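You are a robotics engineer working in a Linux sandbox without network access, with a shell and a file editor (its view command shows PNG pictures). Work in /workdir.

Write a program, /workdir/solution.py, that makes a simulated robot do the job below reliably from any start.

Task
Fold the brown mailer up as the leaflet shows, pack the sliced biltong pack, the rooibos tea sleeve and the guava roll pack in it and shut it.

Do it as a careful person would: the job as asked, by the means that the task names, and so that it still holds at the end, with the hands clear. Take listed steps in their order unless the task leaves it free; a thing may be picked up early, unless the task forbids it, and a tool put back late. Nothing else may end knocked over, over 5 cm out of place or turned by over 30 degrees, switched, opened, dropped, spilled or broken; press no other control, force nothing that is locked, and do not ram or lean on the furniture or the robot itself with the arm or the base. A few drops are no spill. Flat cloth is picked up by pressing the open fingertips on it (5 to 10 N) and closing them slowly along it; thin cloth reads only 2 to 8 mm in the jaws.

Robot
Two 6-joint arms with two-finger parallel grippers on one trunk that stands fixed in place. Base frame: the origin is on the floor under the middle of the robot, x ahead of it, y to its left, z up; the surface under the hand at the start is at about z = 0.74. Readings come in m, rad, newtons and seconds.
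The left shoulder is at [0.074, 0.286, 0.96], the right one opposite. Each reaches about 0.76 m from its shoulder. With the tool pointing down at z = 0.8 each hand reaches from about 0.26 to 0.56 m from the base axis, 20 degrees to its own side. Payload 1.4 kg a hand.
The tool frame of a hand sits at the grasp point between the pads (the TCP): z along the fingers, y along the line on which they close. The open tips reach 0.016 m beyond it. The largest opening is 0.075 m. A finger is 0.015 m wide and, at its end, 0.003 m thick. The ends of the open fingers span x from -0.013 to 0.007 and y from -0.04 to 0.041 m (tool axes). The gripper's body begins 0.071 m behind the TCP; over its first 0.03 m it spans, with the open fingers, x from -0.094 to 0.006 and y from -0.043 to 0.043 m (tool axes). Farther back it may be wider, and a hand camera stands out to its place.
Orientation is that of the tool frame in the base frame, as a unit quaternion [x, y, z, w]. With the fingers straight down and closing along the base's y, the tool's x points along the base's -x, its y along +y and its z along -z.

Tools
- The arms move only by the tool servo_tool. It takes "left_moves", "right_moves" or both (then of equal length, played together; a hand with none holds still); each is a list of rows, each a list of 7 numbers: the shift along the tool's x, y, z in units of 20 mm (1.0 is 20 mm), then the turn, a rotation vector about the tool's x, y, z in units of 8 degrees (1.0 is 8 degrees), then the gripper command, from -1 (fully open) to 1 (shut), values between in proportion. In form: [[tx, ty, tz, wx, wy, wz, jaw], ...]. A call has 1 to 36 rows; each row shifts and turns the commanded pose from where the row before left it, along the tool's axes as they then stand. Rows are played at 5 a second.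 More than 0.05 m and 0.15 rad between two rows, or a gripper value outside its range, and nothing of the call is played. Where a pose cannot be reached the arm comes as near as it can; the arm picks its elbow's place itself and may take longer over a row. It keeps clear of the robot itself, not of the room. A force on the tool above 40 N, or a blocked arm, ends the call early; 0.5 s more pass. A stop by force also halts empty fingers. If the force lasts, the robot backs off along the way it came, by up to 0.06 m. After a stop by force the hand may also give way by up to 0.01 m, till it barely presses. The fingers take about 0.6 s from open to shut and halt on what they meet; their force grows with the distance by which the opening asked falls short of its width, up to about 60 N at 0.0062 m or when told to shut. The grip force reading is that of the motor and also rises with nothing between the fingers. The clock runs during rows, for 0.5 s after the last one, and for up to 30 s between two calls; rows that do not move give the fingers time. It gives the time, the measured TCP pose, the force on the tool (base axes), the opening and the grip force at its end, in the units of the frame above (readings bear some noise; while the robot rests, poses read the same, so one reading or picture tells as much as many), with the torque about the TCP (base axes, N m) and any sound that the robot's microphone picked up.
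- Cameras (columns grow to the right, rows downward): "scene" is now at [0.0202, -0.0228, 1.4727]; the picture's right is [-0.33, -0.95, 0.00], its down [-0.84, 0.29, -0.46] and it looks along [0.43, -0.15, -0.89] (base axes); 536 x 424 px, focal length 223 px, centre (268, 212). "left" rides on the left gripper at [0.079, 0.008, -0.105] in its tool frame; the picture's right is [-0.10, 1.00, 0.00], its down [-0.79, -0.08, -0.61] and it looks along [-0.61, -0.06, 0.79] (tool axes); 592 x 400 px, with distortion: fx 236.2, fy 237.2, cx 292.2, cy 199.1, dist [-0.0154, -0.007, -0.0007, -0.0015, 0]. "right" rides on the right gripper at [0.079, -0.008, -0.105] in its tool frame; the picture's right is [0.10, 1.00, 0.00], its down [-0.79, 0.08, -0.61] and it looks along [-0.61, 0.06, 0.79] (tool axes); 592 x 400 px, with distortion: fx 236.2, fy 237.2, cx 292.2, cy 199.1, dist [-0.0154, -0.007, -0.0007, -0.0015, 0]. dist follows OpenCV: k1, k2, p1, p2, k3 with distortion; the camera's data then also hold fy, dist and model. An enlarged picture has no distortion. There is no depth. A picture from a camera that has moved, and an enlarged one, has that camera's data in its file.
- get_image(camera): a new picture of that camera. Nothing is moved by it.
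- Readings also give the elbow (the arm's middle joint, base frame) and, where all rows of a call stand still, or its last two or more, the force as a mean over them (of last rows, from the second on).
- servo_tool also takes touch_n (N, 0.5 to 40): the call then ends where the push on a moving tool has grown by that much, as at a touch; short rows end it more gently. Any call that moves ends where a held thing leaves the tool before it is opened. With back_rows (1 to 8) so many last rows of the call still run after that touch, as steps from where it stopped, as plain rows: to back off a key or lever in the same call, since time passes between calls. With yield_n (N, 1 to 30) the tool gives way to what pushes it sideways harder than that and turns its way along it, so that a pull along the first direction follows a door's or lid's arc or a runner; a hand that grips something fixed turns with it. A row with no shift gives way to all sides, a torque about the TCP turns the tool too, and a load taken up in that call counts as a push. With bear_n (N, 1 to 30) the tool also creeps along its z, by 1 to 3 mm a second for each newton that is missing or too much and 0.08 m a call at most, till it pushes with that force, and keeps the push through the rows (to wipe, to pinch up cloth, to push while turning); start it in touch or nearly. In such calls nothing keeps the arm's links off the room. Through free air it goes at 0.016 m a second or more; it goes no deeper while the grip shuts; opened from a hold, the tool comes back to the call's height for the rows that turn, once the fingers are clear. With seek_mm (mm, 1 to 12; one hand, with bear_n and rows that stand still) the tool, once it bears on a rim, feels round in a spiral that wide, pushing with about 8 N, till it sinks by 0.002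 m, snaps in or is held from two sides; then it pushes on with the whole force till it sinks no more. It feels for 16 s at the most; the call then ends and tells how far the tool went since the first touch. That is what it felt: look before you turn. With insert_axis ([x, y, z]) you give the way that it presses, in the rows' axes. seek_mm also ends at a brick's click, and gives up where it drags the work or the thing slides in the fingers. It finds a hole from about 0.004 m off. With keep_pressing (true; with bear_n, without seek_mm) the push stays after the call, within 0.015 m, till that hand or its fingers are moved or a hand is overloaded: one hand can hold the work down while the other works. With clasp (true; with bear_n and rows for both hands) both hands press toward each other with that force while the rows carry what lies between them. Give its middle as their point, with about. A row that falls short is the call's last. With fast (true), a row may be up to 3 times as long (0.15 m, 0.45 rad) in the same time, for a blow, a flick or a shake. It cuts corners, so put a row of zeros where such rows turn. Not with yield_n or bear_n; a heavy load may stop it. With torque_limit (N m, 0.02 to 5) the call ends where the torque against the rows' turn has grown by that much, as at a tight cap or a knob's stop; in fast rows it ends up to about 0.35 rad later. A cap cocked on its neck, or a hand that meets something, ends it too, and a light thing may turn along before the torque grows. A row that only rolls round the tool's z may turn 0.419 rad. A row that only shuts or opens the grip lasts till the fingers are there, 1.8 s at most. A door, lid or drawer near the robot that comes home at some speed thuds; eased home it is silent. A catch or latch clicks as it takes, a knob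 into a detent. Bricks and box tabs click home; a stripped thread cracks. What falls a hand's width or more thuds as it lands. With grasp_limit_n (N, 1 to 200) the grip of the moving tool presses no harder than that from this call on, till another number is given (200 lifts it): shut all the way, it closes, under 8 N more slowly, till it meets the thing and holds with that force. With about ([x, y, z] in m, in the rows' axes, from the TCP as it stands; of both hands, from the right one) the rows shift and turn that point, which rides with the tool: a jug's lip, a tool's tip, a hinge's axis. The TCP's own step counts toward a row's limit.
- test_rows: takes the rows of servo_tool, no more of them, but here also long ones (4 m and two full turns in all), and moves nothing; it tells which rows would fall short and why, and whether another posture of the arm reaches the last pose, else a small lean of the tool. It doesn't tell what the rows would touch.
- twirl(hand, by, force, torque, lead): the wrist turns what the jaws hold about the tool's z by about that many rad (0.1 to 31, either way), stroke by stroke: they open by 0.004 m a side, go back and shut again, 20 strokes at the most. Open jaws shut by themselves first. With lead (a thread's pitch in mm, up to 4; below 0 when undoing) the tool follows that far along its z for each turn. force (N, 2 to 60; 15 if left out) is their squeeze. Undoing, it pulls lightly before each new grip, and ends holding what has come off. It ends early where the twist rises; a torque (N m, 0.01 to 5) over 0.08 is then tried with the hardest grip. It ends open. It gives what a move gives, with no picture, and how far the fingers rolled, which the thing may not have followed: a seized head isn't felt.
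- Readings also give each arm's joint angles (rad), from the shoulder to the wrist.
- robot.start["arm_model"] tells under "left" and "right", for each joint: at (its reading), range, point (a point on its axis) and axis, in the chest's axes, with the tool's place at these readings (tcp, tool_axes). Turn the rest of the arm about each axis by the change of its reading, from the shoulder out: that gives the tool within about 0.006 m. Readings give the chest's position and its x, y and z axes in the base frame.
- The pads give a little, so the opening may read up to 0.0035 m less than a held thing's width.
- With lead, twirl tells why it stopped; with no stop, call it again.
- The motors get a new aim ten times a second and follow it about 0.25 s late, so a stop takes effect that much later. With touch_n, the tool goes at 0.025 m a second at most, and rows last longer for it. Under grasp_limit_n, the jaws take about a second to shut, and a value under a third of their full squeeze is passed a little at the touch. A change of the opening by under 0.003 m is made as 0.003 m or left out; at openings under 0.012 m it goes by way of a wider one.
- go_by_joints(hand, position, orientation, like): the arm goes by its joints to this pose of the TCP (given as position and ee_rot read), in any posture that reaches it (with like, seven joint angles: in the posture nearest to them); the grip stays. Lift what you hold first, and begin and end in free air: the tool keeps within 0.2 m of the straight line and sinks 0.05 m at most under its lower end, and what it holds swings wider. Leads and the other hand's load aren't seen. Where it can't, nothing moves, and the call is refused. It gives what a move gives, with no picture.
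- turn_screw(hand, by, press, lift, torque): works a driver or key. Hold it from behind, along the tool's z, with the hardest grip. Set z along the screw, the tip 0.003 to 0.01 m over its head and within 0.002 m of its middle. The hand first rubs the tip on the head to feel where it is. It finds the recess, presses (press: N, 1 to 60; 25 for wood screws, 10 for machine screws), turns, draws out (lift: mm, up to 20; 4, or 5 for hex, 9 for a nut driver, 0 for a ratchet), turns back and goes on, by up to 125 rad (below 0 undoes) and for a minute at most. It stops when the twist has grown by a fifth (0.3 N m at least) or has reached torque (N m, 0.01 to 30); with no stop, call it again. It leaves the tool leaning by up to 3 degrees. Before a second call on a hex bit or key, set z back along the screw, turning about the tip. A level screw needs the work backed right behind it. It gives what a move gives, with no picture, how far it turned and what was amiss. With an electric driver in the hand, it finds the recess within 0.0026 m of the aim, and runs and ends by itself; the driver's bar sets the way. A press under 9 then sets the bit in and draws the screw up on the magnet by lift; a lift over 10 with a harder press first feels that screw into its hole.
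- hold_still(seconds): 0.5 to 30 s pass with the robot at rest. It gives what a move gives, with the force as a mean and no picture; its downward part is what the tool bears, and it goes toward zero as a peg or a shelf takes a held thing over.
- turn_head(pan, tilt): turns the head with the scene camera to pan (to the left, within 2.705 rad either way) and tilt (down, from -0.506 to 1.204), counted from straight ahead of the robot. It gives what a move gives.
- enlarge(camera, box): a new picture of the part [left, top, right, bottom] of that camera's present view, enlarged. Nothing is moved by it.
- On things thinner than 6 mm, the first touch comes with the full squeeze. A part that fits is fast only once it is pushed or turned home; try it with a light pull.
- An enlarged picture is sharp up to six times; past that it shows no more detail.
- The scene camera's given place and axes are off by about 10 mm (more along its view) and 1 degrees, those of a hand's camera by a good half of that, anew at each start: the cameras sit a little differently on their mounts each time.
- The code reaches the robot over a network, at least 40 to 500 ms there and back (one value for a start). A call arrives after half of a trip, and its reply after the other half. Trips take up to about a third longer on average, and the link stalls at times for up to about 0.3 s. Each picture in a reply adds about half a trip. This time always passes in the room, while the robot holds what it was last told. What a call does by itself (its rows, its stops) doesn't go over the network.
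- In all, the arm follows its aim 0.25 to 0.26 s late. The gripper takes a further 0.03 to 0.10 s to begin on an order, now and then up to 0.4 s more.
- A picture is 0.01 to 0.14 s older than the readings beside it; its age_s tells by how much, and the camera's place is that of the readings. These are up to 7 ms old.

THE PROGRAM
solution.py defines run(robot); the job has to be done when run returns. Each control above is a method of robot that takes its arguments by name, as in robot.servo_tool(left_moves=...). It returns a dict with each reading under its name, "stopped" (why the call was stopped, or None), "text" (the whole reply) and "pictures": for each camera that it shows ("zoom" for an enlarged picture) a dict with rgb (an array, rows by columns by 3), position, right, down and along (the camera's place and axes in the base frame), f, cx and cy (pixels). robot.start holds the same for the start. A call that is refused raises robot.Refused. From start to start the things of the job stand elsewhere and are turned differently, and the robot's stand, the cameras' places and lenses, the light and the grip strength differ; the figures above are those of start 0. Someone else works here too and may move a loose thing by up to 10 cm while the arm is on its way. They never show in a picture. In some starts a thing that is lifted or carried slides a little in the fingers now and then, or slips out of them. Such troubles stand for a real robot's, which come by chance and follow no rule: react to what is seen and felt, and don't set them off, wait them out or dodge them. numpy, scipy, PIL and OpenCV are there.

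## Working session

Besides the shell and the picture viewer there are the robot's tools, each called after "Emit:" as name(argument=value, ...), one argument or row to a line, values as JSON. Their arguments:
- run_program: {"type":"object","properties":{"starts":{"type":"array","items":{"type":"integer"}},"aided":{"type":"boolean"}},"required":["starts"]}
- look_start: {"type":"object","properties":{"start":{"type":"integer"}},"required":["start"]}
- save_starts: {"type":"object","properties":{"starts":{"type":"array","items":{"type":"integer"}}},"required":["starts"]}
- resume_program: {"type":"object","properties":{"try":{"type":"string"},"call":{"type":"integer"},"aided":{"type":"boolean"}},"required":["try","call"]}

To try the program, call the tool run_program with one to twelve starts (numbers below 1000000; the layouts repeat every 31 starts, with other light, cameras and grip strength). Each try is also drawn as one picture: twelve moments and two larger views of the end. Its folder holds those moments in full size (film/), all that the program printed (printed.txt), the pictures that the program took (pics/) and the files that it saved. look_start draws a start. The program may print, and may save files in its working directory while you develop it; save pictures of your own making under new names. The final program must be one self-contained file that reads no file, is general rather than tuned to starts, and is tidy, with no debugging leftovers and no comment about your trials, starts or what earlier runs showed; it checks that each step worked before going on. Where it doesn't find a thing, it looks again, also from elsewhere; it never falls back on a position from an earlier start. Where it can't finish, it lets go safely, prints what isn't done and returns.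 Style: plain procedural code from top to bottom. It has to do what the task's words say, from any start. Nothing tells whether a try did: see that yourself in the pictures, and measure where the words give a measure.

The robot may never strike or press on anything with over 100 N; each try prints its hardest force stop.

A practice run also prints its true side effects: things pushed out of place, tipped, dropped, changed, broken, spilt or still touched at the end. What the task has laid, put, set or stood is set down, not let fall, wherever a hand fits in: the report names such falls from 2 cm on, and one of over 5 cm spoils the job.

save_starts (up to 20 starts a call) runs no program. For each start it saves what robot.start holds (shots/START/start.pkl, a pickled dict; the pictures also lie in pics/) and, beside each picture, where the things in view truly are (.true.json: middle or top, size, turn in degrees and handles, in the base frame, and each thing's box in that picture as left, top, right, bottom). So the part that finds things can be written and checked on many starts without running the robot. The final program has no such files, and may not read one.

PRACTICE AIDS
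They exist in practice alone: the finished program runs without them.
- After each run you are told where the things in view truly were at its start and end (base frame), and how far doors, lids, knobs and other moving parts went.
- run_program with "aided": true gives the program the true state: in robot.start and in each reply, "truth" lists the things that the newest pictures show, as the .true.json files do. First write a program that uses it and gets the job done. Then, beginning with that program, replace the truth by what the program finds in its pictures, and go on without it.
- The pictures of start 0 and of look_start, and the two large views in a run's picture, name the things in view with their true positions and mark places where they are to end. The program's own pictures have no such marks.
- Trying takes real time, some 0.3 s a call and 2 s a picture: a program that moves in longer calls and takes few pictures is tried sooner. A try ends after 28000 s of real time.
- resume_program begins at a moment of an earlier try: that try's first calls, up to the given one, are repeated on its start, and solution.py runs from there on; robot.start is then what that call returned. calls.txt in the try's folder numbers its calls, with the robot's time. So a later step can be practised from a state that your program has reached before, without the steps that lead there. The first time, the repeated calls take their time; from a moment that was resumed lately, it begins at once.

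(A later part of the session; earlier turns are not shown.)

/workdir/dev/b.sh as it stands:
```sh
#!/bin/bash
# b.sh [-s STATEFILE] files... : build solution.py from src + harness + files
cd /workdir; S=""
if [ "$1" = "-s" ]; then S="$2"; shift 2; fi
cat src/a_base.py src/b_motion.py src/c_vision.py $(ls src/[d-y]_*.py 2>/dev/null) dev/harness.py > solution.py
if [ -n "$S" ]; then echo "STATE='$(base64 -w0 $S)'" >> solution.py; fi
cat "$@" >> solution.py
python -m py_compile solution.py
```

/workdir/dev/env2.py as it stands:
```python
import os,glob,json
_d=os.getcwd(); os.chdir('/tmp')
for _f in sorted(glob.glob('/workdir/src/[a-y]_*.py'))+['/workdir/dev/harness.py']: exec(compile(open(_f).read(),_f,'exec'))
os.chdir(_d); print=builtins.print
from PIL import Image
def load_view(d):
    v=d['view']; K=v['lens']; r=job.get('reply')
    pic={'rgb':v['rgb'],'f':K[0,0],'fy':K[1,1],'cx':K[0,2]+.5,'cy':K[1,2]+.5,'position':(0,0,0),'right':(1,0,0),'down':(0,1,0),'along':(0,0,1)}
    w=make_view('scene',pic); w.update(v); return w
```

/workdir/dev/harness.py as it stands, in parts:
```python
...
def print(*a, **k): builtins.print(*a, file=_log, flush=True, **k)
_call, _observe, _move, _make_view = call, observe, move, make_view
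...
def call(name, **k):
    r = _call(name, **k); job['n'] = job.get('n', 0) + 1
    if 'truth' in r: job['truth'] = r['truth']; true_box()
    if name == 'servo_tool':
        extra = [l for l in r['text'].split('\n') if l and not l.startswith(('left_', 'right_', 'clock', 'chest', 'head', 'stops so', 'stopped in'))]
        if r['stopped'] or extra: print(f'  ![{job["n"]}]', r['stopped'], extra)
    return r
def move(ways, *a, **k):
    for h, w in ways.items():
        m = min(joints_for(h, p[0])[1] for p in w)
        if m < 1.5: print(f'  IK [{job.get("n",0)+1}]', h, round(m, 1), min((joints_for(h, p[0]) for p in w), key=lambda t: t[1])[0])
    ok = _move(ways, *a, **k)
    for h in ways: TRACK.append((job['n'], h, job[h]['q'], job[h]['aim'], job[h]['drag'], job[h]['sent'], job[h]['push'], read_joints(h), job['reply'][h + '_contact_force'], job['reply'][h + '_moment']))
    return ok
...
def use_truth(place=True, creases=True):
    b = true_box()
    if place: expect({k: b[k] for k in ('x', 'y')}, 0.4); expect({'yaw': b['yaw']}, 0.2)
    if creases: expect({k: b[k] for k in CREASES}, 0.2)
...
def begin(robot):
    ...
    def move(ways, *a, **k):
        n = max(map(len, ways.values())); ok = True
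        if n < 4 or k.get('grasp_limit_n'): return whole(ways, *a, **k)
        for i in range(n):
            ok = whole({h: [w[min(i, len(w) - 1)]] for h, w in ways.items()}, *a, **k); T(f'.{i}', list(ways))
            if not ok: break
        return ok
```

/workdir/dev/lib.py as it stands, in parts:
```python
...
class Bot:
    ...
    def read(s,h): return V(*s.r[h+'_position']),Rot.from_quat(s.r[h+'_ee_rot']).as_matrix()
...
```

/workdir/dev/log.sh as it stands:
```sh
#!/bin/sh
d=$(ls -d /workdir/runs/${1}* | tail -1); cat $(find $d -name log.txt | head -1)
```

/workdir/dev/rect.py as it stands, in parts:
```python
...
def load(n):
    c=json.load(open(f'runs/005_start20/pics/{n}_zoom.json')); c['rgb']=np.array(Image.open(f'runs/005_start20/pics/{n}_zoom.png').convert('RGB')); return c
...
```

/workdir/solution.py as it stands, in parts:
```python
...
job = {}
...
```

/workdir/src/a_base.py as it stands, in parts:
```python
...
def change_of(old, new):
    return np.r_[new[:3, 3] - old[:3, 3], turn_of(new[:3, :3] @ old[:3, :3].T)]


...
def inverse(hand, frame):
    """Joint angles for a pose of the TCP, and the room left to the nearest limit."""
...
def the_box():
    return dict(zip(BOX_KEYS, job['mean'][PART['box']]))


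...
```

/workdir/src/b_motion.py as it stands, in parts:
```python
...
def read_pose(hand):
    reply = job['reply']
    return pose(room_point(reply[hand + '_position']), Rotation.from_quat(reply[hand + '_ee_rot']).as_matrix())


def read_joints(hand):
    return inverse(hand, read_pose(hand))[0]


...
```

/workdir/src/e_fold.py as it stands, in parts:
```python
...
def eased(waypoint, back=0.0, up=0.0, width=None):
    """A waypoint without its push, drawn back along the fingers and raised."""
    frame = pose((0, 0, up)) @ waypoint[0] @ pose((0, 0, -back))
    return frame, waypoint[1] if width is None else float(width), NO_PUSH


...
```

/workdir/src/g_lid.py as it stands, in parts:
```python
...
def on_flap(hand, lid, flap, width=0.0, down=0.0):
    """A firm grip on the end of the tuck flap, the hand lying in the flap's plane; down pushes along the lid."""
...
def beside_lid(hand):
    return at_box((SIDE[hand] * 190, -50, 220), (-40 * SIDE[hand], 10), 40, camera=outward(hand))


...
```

```bash
cd /workdir; cat > /tmp/c.py <<'E'
exec(open('/workdir/dev/env2.py').read())
import pickle
a=pickle.load(open('runs/056_start29/state120.pkl','rb'))
job.update(a); use_truth()
def play(states,options):
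    for s in states: print('  ',s['right']['sent'][:3,3],inverse('right',s['right']['sent']))
    job.update(states[-1]); return True
hand='right'; box = the_box()
ready = on_flap(hand, box['lid'], box['flap'], 40)
_move({hand: [beside_lid(hand)]}, 250, by_joints=True); print()
_move({hand: [eased(ready, 60)]}, 250, by_joints=True); print()
_move({hand: [ready]}, 100)
E
python /tmp/c.py
```

```text
   [ 297.4 -236.3  185.9] (array([ 12.1,  13.3, 104.4,  71.3,   1.2, -11.8]), np.float64(16.604995609217752))
   [ 301.2 -232.5  191. ] (array([ 10.8,  10.1, 106.1,  68.4,   8.8,   5.8]), np.float64(19.451004676743054))
   [ 306.4 -228.1  196.6] (array([  9.5,   6.9, 107.8,  66.3,  16.4,  23.5]), np.float64(21.59701374426831))
   [ 315.2 -221.5  203.3] (array([  8.2,   3.7, 109.5,  64.2,  24. ,  41.1]), np.float64(23.74302281179365))
   [ 326.7 -212.1  213. ] (array([  6.9,   0.5, 111.2,  62. ,  31.6,  58.8]), np.float64(25.889031879318935))
   [ 339.4 -200.2  227.5] (array([  5.6,  -2.7, 112.9,  59.9,  39.3,  76.5]), np.float64(28.03504094684422))

   [ 339.4 -200.2  227.5] (array([  5.6,  -2.7, 112.9,  59.9,  39.3,  76.5]), np.float64(28.03504094684422))
   [ 378.4 -179.6  251.9] (array([ 7.9,  8.5, 95.6, 67.6, 40.3, 73.7]), np.float64(20.307986637446817))
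   [ 411.6 -158.6  270.8] (array([ 9.9, 18.4, 79.3, 74.6, 41.4, 71.6]), np.float64(13.280932328049403))
   [ 438.3 -136.3  281.9] (array([11.9, 28.4, 62.9, 81.6, 42.5, 69.5]), np.float64(6.253878018651989))
   [ 462.5 -112.2  285.8] (array([14. , 38.3, 46.6, 87.2, 43.5, 67.3]), np.float64(0.6500000000000057))
   [494.1 -83.8 274.6] (array([16. , 48.3, 32.5, 87.3, 44.6, 65.2]), np.float64(0.5499999999998977))

   [494.1 -83.8 274.6] (array([16. , 48.3, 32.5, 87.3, 44.6, 65.2]), np.float64(0.5499999999998977))
   [485.8 -74.7 267.8] (array([17.6, 45.2, 39.3, 83. , 43.3, 63.1]), np.float64(4.398580426864726))
   [477.3 -63.8 255.4] (array([19.3, 44.3, 43.8, 80.1, 42.8, 61. ]), np.float64(6.7909536675774405))
   [468.8 -52.9 242.9] (array([21. , 43.9, 47.3, 77.6, 42.4, 58.8]), np.float64(8.949293432885185))
```

```bash
cd /workdir; cat > dev/h6.py <<'E'
def show(tag, hand='right'):
    r=job['reply']; print(tag, r['clock'], 'read-sent', change_of(job[hand]['sent'], read_pose(hand)), 'q', read_joints(hand), 'raw', np.degrees(r[hand+'_joint angles']), [l for l in r['text'].split('\n') if not l.startswith(('left','right_','chest','head','clock'))])
def run(robot):
    begin(robot); use_truth()
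    hand='right'; box = the_box()
    ready = on_flap(hand, box['lid'], box['flap'], 40)
    move({hand: [beside_lid(hand)]}, 250, by_joints=True); show('beside')
    move({hand: [eased(ready, 60)]}, 250, by_joints=True); show('eased')
    call('hold_still', seconds=1); show('hold')
    call('servo_tool', right_moves=[[0,0,0,0,0,0,0]]*2); show('zero')
    for b in (45,30,15,0):
        move({hand: [eased(ready, b)]}, 100); show(b)
    call('hold_still', seconds=1); show('hold')
    move({hand: [eased(ready, 30)]}, 100); show(30)
    move({hand: [beside_lid(hand)]}, 250, by_joints=True); show('beside')
E
dev/b.sh -s runs/056_start29/state120.pkl dev/h6.py
```

```text
(no output)
```

Emit:
resume_program(
  try="056_start29",
  call=120,
)

```text
start 29: the program ran to its end; ended at 319 s after 11 calls; force stops 0; side effects: none; picture: runs/059_start29/film.png
truly, at the start (base frame, m): brown mailer middle [0.405, -0.014, 0.741], turned -89.0 degrees; sliced biltong pack middle [0.619, 0.365, 0.748], turned -82.0 degrees; brown mailer inside top [0.409, -0.014, 0.743], turned -89.0 degrees; rooibos tea sleeve middle [0.627, -0.298, 0.749], turned 152.0 degrees; guava roll pack middle [0.371, -0.407, 0.748], turned -63.0 degrees; brown mailer left front ear middle [0.306, 0.111, 0.741], turned to -0.0 degrees (shut 90.0, open 0.0); brown mailer left outer wall middle [0.402, 0.126, 0.741], turned to 0.0 degrees (shut 90.0, open 0.0); brown mailer left wall top middle [0.401, 0.165, 0.741], turned to 0.0 degrees (shut 90.0, open 0.0); brown mailer right front ear middle [0.312, -0.144, 0.741], turned to -0.0 degrees (shut 90.0, open 0.0); brown mailer front wall middle [0.308, -0.017, 0.741], turned to 0.0 degrees (shut 90.0, open 0.0); brown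 mailer left inner wall middle [0.4, 0.205, 0.741], turned to 0.0 degrees (shut 90.0, open 0.0); brown mailer right outer wall middle [0.409, -0.154, 0.741], turned to -0.0 degrees (shut 90.0, open 0.0); brown mailer right wall top middle [0.41, -0.194, 0.741], turned to 0.0 degrees (shut 90.0, open 0.0); brown mailer left back ear middle [0.499, 0.116, 0.741], turned to 0.0 degrees (shut 90.0, open 0.0); brown mailer right inner wall middle [0.411, -0.233, 0.741], turned to 0.0 degrees (shut 90.0, open 0.0); brown mailer back wall middle [0.504, -0.012, 0.741], turned to -0.0 degrees (shut 90.0, open 0.0)
truly, at the end (base frame, m): brown mailer middle [0.398, 0.001, 0.741], turned -92.0 degrees; sliced biltong pack middle [0.619, 0.365, 0.748], turned -82.0 degrees; brown mailer inside top [0.402, 0.001, 0.743], turned -92.0 degrees; rooibos tea sleeve middle [0.627, -0.298, 0.749], turned 152.0 degrees; guava roll pack middle [0.371, -0.407, 0.748], turned -63.0 degrees; brown mailer right lid wing middle [0.456, -0.121, 0.875], turned to -0.6 degrees (shut 90.0, open 0.0); brown mailer right wall top middle [0.394, -0.099, 0.814], turned to 93.1 degrees (shut 90.0, open 0.0); brown mailer right front ear middle [0.36, -0.098, 0.777], turned to 89.6 degrees (shut 90.0, open 0.0); brown mailer left wall top middle [0.401, 0.101, 0.814], turned to 93.5 degrees (shut 90.0, open 0.0); brown mailer right outer wall middle [0.394, -0.103, 0.778], turned to 89.6 degrees (shut 90.0, open 0.0); brown mailer right inner wall middle [0.394, -0.095, 0.778], turned to 86.4 degrees (shut 90.0, open 0.0); brown mailer left lid wing middle [0.464, 0.118, 0.875], turned to 0.0 degrees (shut 90.0, open 0.0); brown mailer left outer wall middle [0.401, 0.104, 0.778], turned to 89.6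 degrees (shut 90.0, open 0.0); brown mailer left inner wall middle [0.401, 0.097, 0.778], turned to 85.9 degrees (shut 90.0, open 0.0); brown mailer left back ear middle [0.435, 0.1, 0.777], turned to 89.6 degrees (shut 90.0, open 0.0); brown mailer tuck flap middle [0.459, -0.001, 0.967], turned to 0.1 degrees (shut 90.0, open 0.0)
truly, parts that move: brown mailer left front ear turns from 90 (shut) to 0 (open) degrees: -0 at the start, -0 to -0 on the way, -0 at the end; brown mailer left outer wall turns from 90 (shut) to 0 (open) degrees: 0 at the start, 0 to 89.6 on the way, 89.6 at the end; brown mailer left wall top turns from 90 (shut) to 0 (open) degrees: 0 at the start, 0 to 93.5 on the way, 93.5 at the end; brown mailer right front ear turns from 90 (shut) to 0 (open) degrees: -0 at the start, -0 to 89.6 on the way, 89.6 at the end; brown mailer front wall turns from 90 (shut) to 0 (open) degrees: 0 at the start, 0 to 90 on the way, 90 at the end; brown mailer left inner wall turns from 90 (shut) to 0 (open) degrees: 0 at the start, 0 to 85.9 on the way, 85.9 at the end; brown mailer right outer wall turns from 90 (shut) to 0 (open) degrees: -0 at the start, -0 to 89.6 on the way, 89.6 at the end; brown mailer right wall top turns from 90 (shut) to 0 (open) degrees: 0 at the start, 0 to 93.1 on the way, 93.1 at the end
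```

```bash
cd /workdir; dev/log.sh 059 | grep -v '!\[' 
```

```text
beside 305.5 read-sent [-1.4  0.2 -2.4 -0.2 -0.1 -0.2] q [  5.8  -3.2 113.9  59.   39.   76. ] raw [  5.8  -3.2   0.  113.9  58.9  51.  -75.9] ["right joints allow a turn about the tool's z of: [3.665, -0.698]"]
  IK [122] right -7.5 [15.8 47.6 30.7 95.4 44.3 65.5]
eased 307.3 read-sent [-2.7 -6.5 -1.  -0.5  0.4 -0.2] q [15.4 47.  34.9 87.1 44.3 65.8] raw [ 15.4  47.1   0.   34.8  87.2  45.7 -65.8] ["right joints allow a turn about the tool's z of: [0.175, -0.873]"]
hold 309.0 read-sent [ 2.1 -4.7 -3.5 -0.2 -0.3 -0.2] q [15.4 47.5 34.8 85.9 44.4 65.7] raw [ 15.5  47.7   0.   34.4  86.2  45.6 -65.8] []
zero 310.1 read-sent [ 2.4 -3.9 -2.3 -0.2 -0.5 -0.2] q [15.5 47.6 34.2 86.1 44.3 65.6] raw [ 15.5  47.4   0.   34.7  85.8  45.6 -65.6] ["right joints allow a turn about the tool's z of: [0.175, -0.873]"]
  IK [125] right -2.2 [17.1 45.9 36.5 90.1 43.9 63.8]
45 311.5 read-sent [ 4.1 -2.5 -4.9  0.4 -0.3 -0.1] q [16.7 45.2 38.4 85.8 44.  64. ] raw [ 16.7  45.1   0.   38.6  85.7  45.9 -64. ] ["right joints allow a turn about the tool's z of: [0.175, -0.873]"]
30 312.4 read-sent [ 1.5 -2.7  0.8  0.8 -0.9 -0.2] q [18.  42.8 44.1 83.1 43.7 62.3] raw [ 18.   42.9   0.   43.7  83.4  46.3 -62.4] ["right joints allow a turn about the tool's z of: [0.349, -0.873]"]
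15 313.3 read-sent [-0.2 -2.3  5.   1.1 -1.  -0.2] q [19.3 42.  47.2 79.5 43.6 60.6] raw [ 19.3  41.9   0.   47.3  79.5  46.4 -60.7] ["right joints allow a turn about the tool's z of: [3.142, -0.873]"]
0 314.2 read-sent [-1.7 -2.7  9.2  1.  -1.3  0. ] q [20.6 41.5 49.5 76.5 43.  59.2] raw [ 20.6  41.5   0.   49.6  76.4  47.  -59.2] ["right joints allow a turn about the tool's z of: [3.142, -0.873]"]
hold 315.9 read-sent [-1.5 -2.4  8.7  1.  -1.2 -0.1] q [20.6 41.5 49.6 76.3 43.  59.1] raw [ 20.6  41.6   0.   49.6  76.3  47.  -59.1] []
30 317.0 read-sent [-4.8 -1.  -3.1 -0.3 -0.3 -0.1] q [18.4 42.8 45.9 82.8 43.4 62.2] raw [ 18.4  42.6   0.   46.3  82.5  46.5 -62.1] ["right joints allow a turn about the tool's z of: [0.524, -0.873]"]
beside 318.6 read-sent [ 0.9  1.6 -2.2  0.8 -0.1 -0.1] q [  5.5  -2.6 113.5  58.8  39.3  76.4] raw [  5.5  -2.6   0.  113.5  58.8  50.7 -76.4] ["right joints allow a turn about the tool's z of: [3.665, -0.698]"]
```

```bash
cd /workdir; ls; wc -l src/*.py dev/*.py dev/*.sh; cat dev/b.sh dev/log.sh dev/f.sh; cat dev/harness.py
```

```text
__pycache__
dev
pics
runs
shots
solution.py
src
start0
   237 src/a_base.py
   133 src/b_motion.py
   228 src/c_vision.py
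    33 src/d_setup.py
   320 src/e_fold.py
   118 src/g_lid.py
     5 dev/L.py
    17 dev/cal1.py
    30 dev/cal2.py
    19 dev/cal3.py
    20 dev/col.py
    10 dev/coll.py
    52 dev/dry.py
    21 dev/e1.py
    20 dev/e10.py
    24 dev/e11.py
    18 dev/e12.py
    22 dev/e2.py
    19 dev/e3.py
    25 dev/e4.py
    37 dev/e5.py
    19 dev/e6.py
    31 dev/e7.py
    21 dev/e8.py
    19 dev/e9.py
   203 dev/e_fold_bars.py
   273 dev/e_fold_v2.py
    21 dev/env.py
     9 dev/env2.py
    45 dev/f1.py
    43 dev/f2.py
     6 dev/g1.py
     4 dev/g2.py
    27 dev/g3.py
    33 dev/g4.py
    31 dev/g5.py
    24 dev/h1.py
    14 dev/h2.py
     4 dev/h3.py
     6 dev/h4.py
    12 dev/h5.py
    15 dev/h6.py
    87 dev/harness.py
    16 dev/kin0.py
   105 dev/lib.py
    19 dev/mont.py
    20 dev/rect.py
   183 dev/sim.py
     8 dev/t1.py
   144 dev/vis.py
     8 dev/b.sh
     2 dev/build.sh
     2 dev/f.sh
     2 dev/log.sh
  2864 total
#!/bin/bash
# b.sh [-s STATEFILE] files... : build solution.py from src + harness + files
cd /workdir; S=""
if [ "$1" = "-s" ]; then S="$2"; shift 2; fi
cat src/a_base.py src/b_motion.py src/c_vision.py $(ls src/[d-y]_*.py 2>/dev/null) dev/harness.py > solution.py
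if [ -n "$S" ]; then echo "STATE='$(base64 -w0 $S)'" >> solution.py; fi
cat "$@" >> solution.py
python -m py_compile solution.py
#!/bin/sh
d=$(ls -d /workdir/runs/${1}* | tail -1); cat $(find $d -name log.txt | head -1)
#!/bin/sh
sed -E -e 's/front=(89|90|91) back=(89|90|91)//; s/Lo=(89|90) Lt=[0-9]+ Li=[0-9]+ Lfe=(89|90|91) Lbe=(89|90|91)//; s/Ro=(89|90) Rt=[0-9]+ Ri=[0-9]+ Rfe=(89|90|91) Rbe=(89|90|91)//; s/biltong>rooibos:[0-9]* //; s/floor>biltong:[0-9]* //; s/rooibos>guava:[0-9]*//; s/  +/ /g' | grep -v '^ *$'


# ======== development harness
import builtins, pickle, os, sys
np.set_printoptions(precision=1, suppress=True, linewidth=220)
_log = open('log.txt', 'w')
def print(*a, **k): builtins.print(*a, file=_log, flush=True, **k)
_call, _observe, _move, _make_view = call, observe, move, make_view
TRACK = []
TN = {'front wall': 'front', 'back wall': 'back', 'lid': 'lid', 'tuck flap': 'flap'}
for _h in HANDS: TN.update({f'{_h} {a}': f'{_h} {b}' for a, b in (('outer wall', 'outer'), ('wall top', 'top'), ('inner wall', 'inner'), ('front ear',) * 2, ('back ear',) * 2, ('lid wing', 'wing'))})
def true_box(things=None):
    T = {t['name']: t for t in (things or job.get('truth', []))}; box = job.setdefault('tbox', {k: 0. for k in BOX_KEYS}); m = T.get('brown mailer')
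    for n, k in TN.items():
        if 'brown mailer ' + n in T: box[k] = T['brown mailer ' + n]['now']
    if m:
        box.update(x=m['centre'][0] * 1000, y=m['centre'][1] * 1000, yaw=m['yaw']); job['ttilt'] = (m['tilt'], round(m['centre'][2] * 1000 - 741))
        A = [(0, 0)]; B = [m['centre'][:2]]
        for n, k in TN.items():
            t = T.get('brown mailer ' + n)
            if t and 'pivot' in t and PANELS[k][0] == 'floor': A.append(PANELS[k][1]); B.append(t['pivot'][:2])
        if len(A) > 3:
            A = np.array(A) @ [1, 1j]; B = np.array(B) @ [1000, 1000j]; e = ((B - B.mean()) * (A - A.mean()).conj()).sum(); box['yaw'] = np.degrees(np.angle(e))
    return dict(box)
def call(name, **k):
    r = _call(name, **k); job['n'] = job.get('n', 0) + 1
    if 'truth' in r: job['truth'] = r['truth']; true_box()
    if name == 'servo_tool':
        extra = [l for l in r['text'].split('\n') if l and not l.startswith(('left_', 'right_', 'clock', 'chest', 'head', 'stops so', 'stopped in'))]
        if r['stopped'] or extra: print(f'  ![{job["n"]}]', r['stopped'], extra)
    return r
def move(ways, *a, **k):
    for h, w in ways.items():
        m = min(joints_for(h, p[0])[1] for p in w)
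        if m < 1.5: print(f'  IK [{job.get("n",0)+1}]', h, round(m, 1), min((joints_for(h, p[0]) for p in w), key=lambda t: t[1])[0])
    ok = _move(ways, *a, **k)
    for h in ways: TRACK.append((job['n'], h, job[h]['q'], job[h]['aim'], job[h]['drag'], job[h]['sent'], job[h]['push'], read_joints(h), job['reply'][h + '_contact_force'], job['reply'][h + '_moment']))
    return ok
def overlay(view, camera, box, scale=1):
    im = cv2.resize(view['rgb'], None, fx=scale, fy=scale, interpolation=cv2.INTER_CUBIC)
    for u, v in view['edges'][0]: cv2.circle(im, (int((u + .5) * scale), int((v + .5) * scale)), 0, (0, 255, 0), -1)
    for u, v in silhouette(view, camera, box)[2]: cv2.circle(im, (int((u + .5) * scale), int((v + .5) * scale)), 0 if scale < 1.5 else 1, (255, 0, 0), -1)
    return im
def observe(view, *a, **k):
    pickle.dump({'view': {n: view[n] for n in ('source', 'rgb', 'lens', 'given', 'q') if n in view}, 'mean': job['mean'], 'spread': job['spread'], 'tbox': dict(job.get('tbox', {}))}, open(f'obs{job["n"]:03d}.pkl', 'wb'))
    ok = _observe(view, *a, **k); c, b, hits, ch, sd = view['fit']
    print(f'  obs[{job["n"]}] {view["source"][0]} {"ok" if ok else "BAD"} {hits}/{len(view["edges"][0])} cam{ch[:6]} box{ch[6:9]}', ' '.join(f'{short(n)}={b[n]:.0f}' for n, s in zip(CREASES, sd[9:]) if s > 1.5))
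    cv2.imwrite(f'obs{job["n"]:03d}.jpg', overlay(view, c, b)[..., ::-1])
    return ok
def short(n): return n if ' ' not in n else n[0].upper() + ''.join(w[0] for w in n.split()[1:])
def T(tag='', hands=()):
    b = true_box(); o = f'[{job.get("n")}] {tag} ({b["x"]:.0f},{b["y"]:.0f},{b["yaw"]:.1f})' + (f' tilt{job["ttilt"]}' if job.get('ttilt', (0, 0))[0] else '') + ' ' + ' '.join(f'{short(n)}={b[n]:.0f}' for n in CREASES if abs(b[n]) >= 1.5)
    F = np.linalg.inv(box_frame(b if b['x'] else the_box()))
    for h in hands:
        o += f' | {h[0]} tip{apply(F @ hand_pose(h), (0, 0, 16))} e{F[:3, :3] @ (hand_pose(h) - true_pose(h, job[h]["q"]))[:3, 3]} F{F[:3, :3] @ vec(*job["reply"][h + "_contact_force"])} w{read_width(h):.1f}'
    print(o); return b
def use_truth(place=True, creases=True):
    b = true_box()
    if place: expect({k: b[k] for k in ('x', 'y')}, 0.4); expect({'yaw': b['yaw']}, 0.2)
    if creases: expect({k: b[k] for k in CREASES}, 0.2)
def checkpoint(tag=''):
    pickle.dump({k: v for k, v in job.items() if k not in ('robot', 'reply')}, open(f'state{job["n"]:03d}.pkl', 'wb')); print(f'== checkpoint {job["n"]} {tag} t={job["reply"]["clock"]:.0f}')
def begin(robot):
    job.clear(); job.update(robot=robot, reply=robot.start, n=0)
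    if 'STATE' in globals():
        import base64; job.update(pickle.loads(base64.b64decode(STATE)))
        if 'left_position' not in robot.start: job['reply'] = robot.hold_still(seconds=0.5); job['n'] += 1
        return True
    job['truth'] = robot.start.get('truth', []); first_belief()
    for h in HANDS: take_over(h)
    return False
def zoom(point=None, half=70):
    b = the_box(); c = job['scene']; p = vec(b['x'], b['y'], 40) if point is None else apply(box_frame(b), point)
    (u, v), _ = project(c, c['given'], p); hh = half * 424 / 536; u = np.clip(u, half, 536 - half); v = np.clip(v, hh, 424 - hh)
    return call('enlarge', camera='scene', box=[int(u - half), int(v - hh), int(u + half), int(v + hh)])['pictures']['zoom']
def SH(*a, **k): pass
def stepwise():
    """play every multi-waypoint move one waypoint at a time, with a report"""
    global move
    whole = move
    def move(ways, *a, **k):
        n = max(map(len, ways.values())); ok = True
        if n < 4 or k.get('grasp_limit_n'): return whole(ways, *a, **k)
        for i in range(n):
            ok = whole({h: [w[min(i, len(w) - 1)]] for h, w in ways.items()}, *a, **k); T(f'.{i}', list(ways))
            if not ok: break
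        return ok
```

```bash
cd /workdir; cat src/a_base.py src/b_motion.py
```

```text
"""Fold the brown mailer, pack three things into it and shut it.

Lengths are in mm and angles in degrees.  The room's frame is the robot's base
frame with z = 0 on the table.  The box's frame lies under the middle of its
floor: X to its right, Y toward its lid, Z up.
"""
import re

import cv2
import numpy as np
from scipy.spatial import cKDTree
from scipy.spatial.transform import Rotation

HANDS = ('left', 'right')
SIDE = {'left': -1, 'right': 1}
OTHER = {'left': 'right', 'right': 'left'}
TABLE_HEIGHT = 740.0
job = {}


class GiveUp(Exception):
    """A step could not be done."""


# ---------------------------------------------------------------- geometry

def vec(*values):
    return np.array(values, float)


def unit(v):
    return np.asarray(v, float) / np.linalg.norm(v)


def sin(angle):
    return np.sin(np.radians(angle))


def cos(angle):
    return np.cos(np.radians(angle))


def wrap(angle, period=360.0):
    return (angle + period / 2) % period - period / 2


def turn(x, y, z):
    """Rotation matrix of a rotation vector."""
    return cv2.Rodrigues(np.radians(vec(x, y, z)))[0]


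def turn_of(matrix):
    """Rotation vector of a rotation matrix."""
    return Rotation.from_matrix(matrix).as_rotvec(degrees=True)


def pose(point=(0, 0, 0), axes=np.eye(3)):
    result = np.eye(4)
    result[:3, :3], result[:3, 3] = axes, point
    return result


def apply(frame, points):
    return np.asarray(points, float) @ frame[:3, :3].T + frame[:3, 3]


def nudged(frame, change):
    """A frame shifted and turned about its own origin, both in the room's axes."""
    return pose(frame[:3, 3] + change[:3], turn(*change[3:]) @ frame[:3, :3])


def change_of(old, new):
    return np.r_[new[:3, 3] - old[:3, 3], turn_of(new[:3, :3] @ old[:3, :3].T)]


def room_point(point):
    """A point of the base frame, in metres, as a point of the room's frame."""
    return vec(*point) * 1000 - vec(0, 0, TABLE_HEIGHT)


# ---------------------------------------------------------------- the arms

FLIP = np.diag([-1.0, 1.0, -1.0])
WRIST_TO_TCP = vec(44, 0, 166.3)
UPPER_ARM, FOREARM, FOREARM_BEND, WRIST = 264.0, 252.24, 13.761, 74.0
JOINT_LOW = vec(-147, -87, 32, -87.9, -87.9, -117.9)
JOINT_HIGH = vec(147, 117, 175, 87.9, 87.9, 117.9)


def shoulder(hand):
    return vec(60, -300 * SIDE[hand], 220)


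def forward(hand, q):
    """Pose of the TCP at these joint angles."""
    forearm = q[1] + q[2] - 90
    wrist = forearm + q[3]
    out = 20 + UPPER_ARM * sin(q[1]) + FOREARM * cos(forearm - FOREARM_BEND) + WRIST * cos(wrist)
    up = UPPER_ARM * cos(q[1]) - FOREARM * sin(forearm - FOREARM_BEND) - WRIST * sin(wrist)
    swing = turn(0, 0, q[0])
    axes = swing @ turn(0, wrist - 90, 0) @ turn(q[4], 0, 0) @ turn(0, 0, q[5]) @ FLIP
    return pose(shoulder(hand) + swing @ vec(out, 0, up) + axes @ WRIST_TO_TCP, axes)


def inverse(hand, frame):
    """Joint angles for a pose of the TCP, and the room left to the nearest limit."""
    centre = apply(frame, -WRIST_TO_TCP) - shoulder(hand)
    swing = np.degrees(np.arctan2(centre[1], centre[0]))
    m = turn(0, 0, -swing) @ frame[:3, :3] @ FLIP
    wrist = np.degrees(np.arctan2(m[0, 2], m[2, 2])) + 90
    out = np.hypot(*centre[:2]) - 20 - WRIST * cos(wrist)
    up = centre[2] + WRIST * sin(wrist)
    slack = UPPER_ARM + FOREARM - 4 - np.hypot(out, up)
    span = np.clip(np.hypot(out, up), 30, UPPER_ARM + FOREARM - 4)
    upper = np.degrees(np.arctan2(out, up) - np.arccos(
        (span ** 2 + UPPER_ARM ** 2 - FOREARM ** 2) / (2 * span * UPPER_ARM)))
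    bend = np.degrees(np.arccos((span ** 2 - UPPER_ARM ** 2 - FOREARM ** 2) / (2 * UPPER_ARM * FOREARM)))
    forearm = upper + bend - 90 + FOREARM_BEND
    q = vec(swing, upper, forearm - upper + 90, wrap(wrist - forearm),
            np.degrees(np.arcsin(np.clip(-m[1, 2], -1, 1))), np.degrees(np.arctan2(m[1, 0], m[1, 1])))
    return q, min((q - JOINT_LOW).min(), (JOINT_HIGH - q).min(), slack / 2)


def jacobian(hand, q):
    """Shift (mm) and turn (degrees) of the TCP for one degree of each joint."""
    here = forward(hand, q)
    return np.array([change_of(here, forward(hand, q + 0.01 * e)) * 100 for e in np.eye(6)]).T


# ---------------------------------------------------------------- the blank

THICK = 2.8


def mirrored(half):
    return half + [(-x, y) for x, y in half[::-1]]


def blank_panels():
    """Each panel's parent, a point of its crease, the crease's axis and its outline on the flat blank."""
    panels = {
        'floor': (None, None, None, mirrored([(103.2, -61.5), (103.2, 61.5)])),
        'front': ('floor', (0, -61.5), (-1, 0), mirrored(
            [(0, -122.5), (5, -123.5), (9.5, -128), (11, -133), (100.4, -133), (100.4, -61.5)])),
        'back': ('floor', (0, 61.5), (1, 0), mirrored([(100.4, 61.5), (100.4, 134.4)])),
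        'lid': ('back', (0, 134.4), (1, 0), mirrored([(92, 134.4), (92, 253.7)])),
        'flap': ('lid', (0, 253.7), (1, 0), mirrored(
            [(87, 253.7), (87, 300), (85.5, 308), (81, 314.5), (74.5, 319), (67, 320.4)]))}
    ear = [(100, 65), (154, 65), (157, 68), (157, 116.5), (132.5, 129.5), (100, 132)]
    for hand, s in SIDE.items():
        for name, parent, crease, outline in (
                ('outer', 'floor', 103.2, [(103.2, -62.7), (176.3, -62.7), (176.3, 62.7), (103.2, 62.7)]),
                ('top', hand + ' outer', 176.3, [(176.3, -58.5), (183.2, -58.5), (183.2, 58.5), (176.3, 58.5)]),
                ('inner', hand + ' top', 183.2, [(183.2, -58.5), (253.6, -55.5), (253.6, 55.5), (183.2, 58.5)]),
                ('front ear', 'front', 100, [(x, -y) for x, y in ear]),
                ('back ear', 'back', 100, ear),
                ('wing', 'lid', 92, [(92, 137.5), (103, 139.5), (117, 145.5), (131, 155.5), (144, 169.5),
                                     (155.6, 187.5), (155.6, 224), (92, 246)])):
            panels[f'{hand} {name}'] = (parent, (s * crease, 0), (0, -s), [(s * x, y) for x, y in outline])
    return panels


PANELS = blank_panels()
CREASES = list(PANELS)[1:]
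BOX_KEYS = ['x', 'y', 'yaw'] + CREASES
SLOTS = [[(s * 94.3, t * 19.5), (s * 99, t * 19.5), (s * 99, t * 45), (s * 94.3, t * 45)]
         for s in (-1, 1) for t in (-1, 1)]


def box_frame(box):
    return pose((box['x'], box['y'], 0), turn(0, 0, box['yaw']))


def panel_frames(box):
    """For each panel, the frame that carries points of the flat blank's middle plane into the room."""
    frames = {'floor': box_frame(box) @ pose((0, 0, THICK / 2))}
    for name in CREASES:
        parent, point, axis, _ = PANELS[name]
        point, axes = vec(*point, 0), turn(*vec(*axis, 0) * box[name])
        frames[name] = frames[parent] @ pose(point - axes @ point, axes)
    return frames


# ---------------------------------------------------------------- what is believed
# One Kalman filter holds the arms' and cameras' errors, the box's place and its creases' angles.
# An arm has six joint offsets, a shift, its camera's shift and turn, and a gain for sag.

PART = {'left': slice(0, 16), 'right': slice(16, 32), 'scene': slice(32, 38), 'box': slice(38, 57)}
MIDDLE_POSTURE = vec(0, 35, 105, 30, 0, 0)


def first_belief():
    arm = [2.5] * 6 + [12] * 3 + [5] * 3 + [0.6] * 3 + [0.4]
    job['mean'] = np.zeros(57)
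    job['mean'][[15, 31]] = -0.6
    job['spread'] = np.diag(vec(*arm, *arm, 8, 8, 12, 1, 1, 1, 300, 300, 180, *[0.05] * 16) ** 2)


def the_box():
    return dict(zip(BOX_KEYS, job['mean'][PART['box']]))


def expect(changes, doubt):
    """Set what is believed of the box after it was handled, and how doubtful that is."""
    for key, value in changes.items():
        i = PART['box'].start + BOX_KEYS.index(key)
        job['mean'][i] = value
        job['spread'][i, :] = job['spread'][:, i] = 0
        job['spread'][i, i] = doubt ** 2


def may_have_slid(shift, angle):
    i = PART['box'].start
    job['spread'][i:i + 3, i:i + 3] += np.diag(vec(shift, shift, angle) ** 2)


def arm_errors(hand, mean=None):
    """An arm's joint offsets, joint gains and shift."""
    errors = (job['mean'] if mean is None else mean)[PART[hand]]
    middle = MIDDLE_POSTURE + vec(40 * SIDE[hand], 0, 0, 0, 0, 0)
    gains = vec(1, 1, 1, 1, 1, 0) * np.radians(errors[15])
    shift = errors[6:9] + (forward(hand, middle) - forward(hand, middle + errors[:6]))[:3, 3]
    return errors[:6] - gains * middle, 1 + gains, shift


def true_pose(hand, q, mean=None):
    """Where the TCP truly is when the joints read q."""
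    offsets, gains, shift = arm_errors(hand, mean)
    return pose(shift) @ forward(hand, q * gains + offsets)


def joints_for(hand, frame):
    """The joint readings at which the TCP truly has this pose, and the room left to the nearest limit."""
    offsets, gains, shift = arm_errors(hand)
    q, room = inverse(hand, pose(-shift) @ frame)
    q = (q - offsets) / gains
    return q, min(room, (q - JOINT_LOW).min(), (JOINT_HIGH - q).min())


# ---------------------------------------------------------------- moving

STIFFNESS = vec(80, 80, 80, 13, 10, 10)
FRICTION = vec(0.15, 0.65, 0.45, 0.35, 0.35, 0.3)
NO_PUSH = np.zeros(6)


def call(name, **arguments):
    reply = getattr(job['robot'], name)(**arguments)
    if 'left_position' in reply:
        job['reply'] = reply
    return reply


def read_pose(hand):
    reply = job['reply']
    return pose(room_point(reply[hand + '_position']), Rotation.from_quat(reply[hand + '_ee_rot']).as_matrix())


def read_joints(hand):
    return inverse(hand, read_pose(hand))[0]


def read_width(hand):
    return job['reply'][hand + '_width'] * 1000


def hand_pose(hand):
    return true_pose(hand, read_joints(hand))


def take_over(hand):
    """Go on from where the arm now is."""
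    q = read_joints(hand)
    width = job[hand]['width'] if hand in job else read_width(hand)
    job[hand] = {'sent': read_pose(hand), 'q': q, 'aim': q, 'drag': np.zeros(6), 'width': width, 'push': NO_PUSH}


def stretches(hand, way, by_joints):
    """The stretches of a way, each as (start, end) with a pose or joint angles, an opening and a push."""
    arm = job[hand]
    places = [(arm['q'] if by_joints else true_pose(hand, arm['q']), arm['width'], arm['push'])]
    for frame, width, push in way:
        places.append((joints_for(hand, frame)[0] if by_joints else frame, width, push))
    return list(zip(places, places[1:]))


def between(hand, start, end, part):
    """Joint readings, opening and push part way along a stretch."""
    if start[0].ndim == 1:
        q = start[0] + (end[0] - start[0]) * part
    else:
        q = joints_for(hand, nudged(start[0], change_of(start[0], end[0]) * part))[0]
    q = np.clip(q, JOINT_LOW + 1, JOINT_HIGH - 1)
    return q, start[1] + (end[1] - start[1]) * part, start[2] + (end[2] - start[2]) * part


def rows_needed(hand, start, end, speed):
    frames = [forward(hand, between(hand, start, end, part)[0]) for part in (0, 0.25, 0.5, 0.75, 1)]
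    changes = np.array([change_of(a, b) for a, b in zip(frames, frames[1:])])
    length = max(np.linalg.norm(changes[:, :3], axis=1).sum() + 2 * np.linalg.norm(end[2] - start[2]),
                 2.5 * np.linalg.norm(changes[:, 3:], axis=1).sum())
    return max(1, int(np.ceil(length * 5 / speed)))


def next_state(hand, arm, q, width, push):
    """The pose to send so that the soft, sticky joints come to q and push with that force (N) and moment (N m)."""
    aim = q.copy()
    if push.any():
        slopes = jacobian(hand, q)
        aim += np.degrees((np.degrees(slopes[:3].T @ push[:3] / 1000) + slopes[3:].T @ push[3:]) / STIFFNESS)
    drag = np.clip(arm['drag'] + (aim - arm['aim']) / 0.1, -1, 1)
    sent = forward(hand, np.clip(aim + FRICTION * drag, JOINT_LOW, JOINT_HIGH))
    return {'sent': sent, 'q': q, 'aim': aim, 'drag': drag, 'width': width, 'push': push}


def move(ways, speed=100, by_joints=False, **options):
    """Take each hand through its list of (pose, opening, push), all hands in step, at about speed mm/s."""
    count = max(map(len, ways.values()))
    parts = {hand: stretches(hand, way + way[-1:] * (count - len(way)), by_joints) for hand, way in ways.items()}
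    states = [{hand: job[hand] for hand in ways}]
    for i in range(count):
        n = max(rows_needed(hand, *parts[hand][i], speed) for hand in ways)
        for k in range(n):
            last = states[-1]
            state = {hand: next_state(hand, last[hand], *between(hand, *parts[hand][i], (k + 1) / n)) for hand in ways}
            changes = {hand: change_of(last[hand]['sent'], state[hand]['sent']) for hand in ways}
            size = max(max(np.linalg.norm(c[:3]) / 48, np.linalg.norm(c[3:]) / 8.3) for c in changes.values())
            pieces = max(1, int(np.ceil(size / (3 if speed > 110 else 1))))
            states += [{hand: {**state[hand], 'sent': nudged(last[hand]['sent'], changes[hand] * (j + 1) / pieces)}
                        for hand in ways} for j in range(pieces)]
    if speed > 110:
        options['fast'] = True
    job['clicks'] = 0
    return all(play(states[first:first + 37], options) for first in range(0, len(states) - 1, 36))


def play(states, options):
    """Send the rows that lead through these states of the arms; tells whether all of them were played."""
    rows = {hand + '_moves': [] for hand in states[0]}
    for old, new in zip(states, states[1:]):
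        for hand in new:
            change, back = change_of(old[hand]['sent'], new[hand]['sent']), old[hand]['sent'][:3, :3].T
            jaw = np.clip(1 - 2 * new[hand]['width'] / 75, -1, 1)
            rows[hand + '_moves'].append(np.r_[back @ change[:3] / 20, back @ change[3:] / 8, jaw].tolist())
    reply = call('servo_tool', **rows, **options)
    job['clicks'] += reply['text'].count('click')
    job.update(states[-1])
    if reply['stopped']:
        for hand in HANDS:
            take_over(hand)
        return False
    shortfalls = re.findall(r'(left|right) hand out of reach\D*(\d+).*?short by ([\d.]+) m', reply['text'])
    for hand, row, short in shortfalls:
        old, new = states[int(row) - 1], states[int(row)]
        change = change_of(old[hand]['sent'], new[hand]['sent'])
        part = max(0, 1 - 1000 * float(short) / max(np.linalg.norm(change[:3]), 1))
        job.update({other: new[other] for other in new if other not in [entry[0] for entry in shortfalls]})
        job[hand] = {**new[hand], 'sent': nudged(old[hand]['sent'], change * part)}
    return not shortfalls


def aim(point, lean, camera, width=0.0, finger=0, push=(0, 0, 0), frame=np.eye(4)):
    """A waypoint that puts the fingertips at a point of some frame.

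    The fingers lean from straight down by the vector lean (degrees, toward x and y), and the camera's side
    of the hand faces the bearing camera.  With finger 1 or -1, the point is for that finger's pad.
    """
    axes = turn(lean[1], -lean[0], 0) @ turn(0, 0, camera + 180) @ FLIP
    tool = pose(point, axes) @ pose((0, -finger * width / 2, -16))
    return frame @ tool, float(width), np.r_[frame[:3, :3] @ vec(*push), 0, 0, 0]
```

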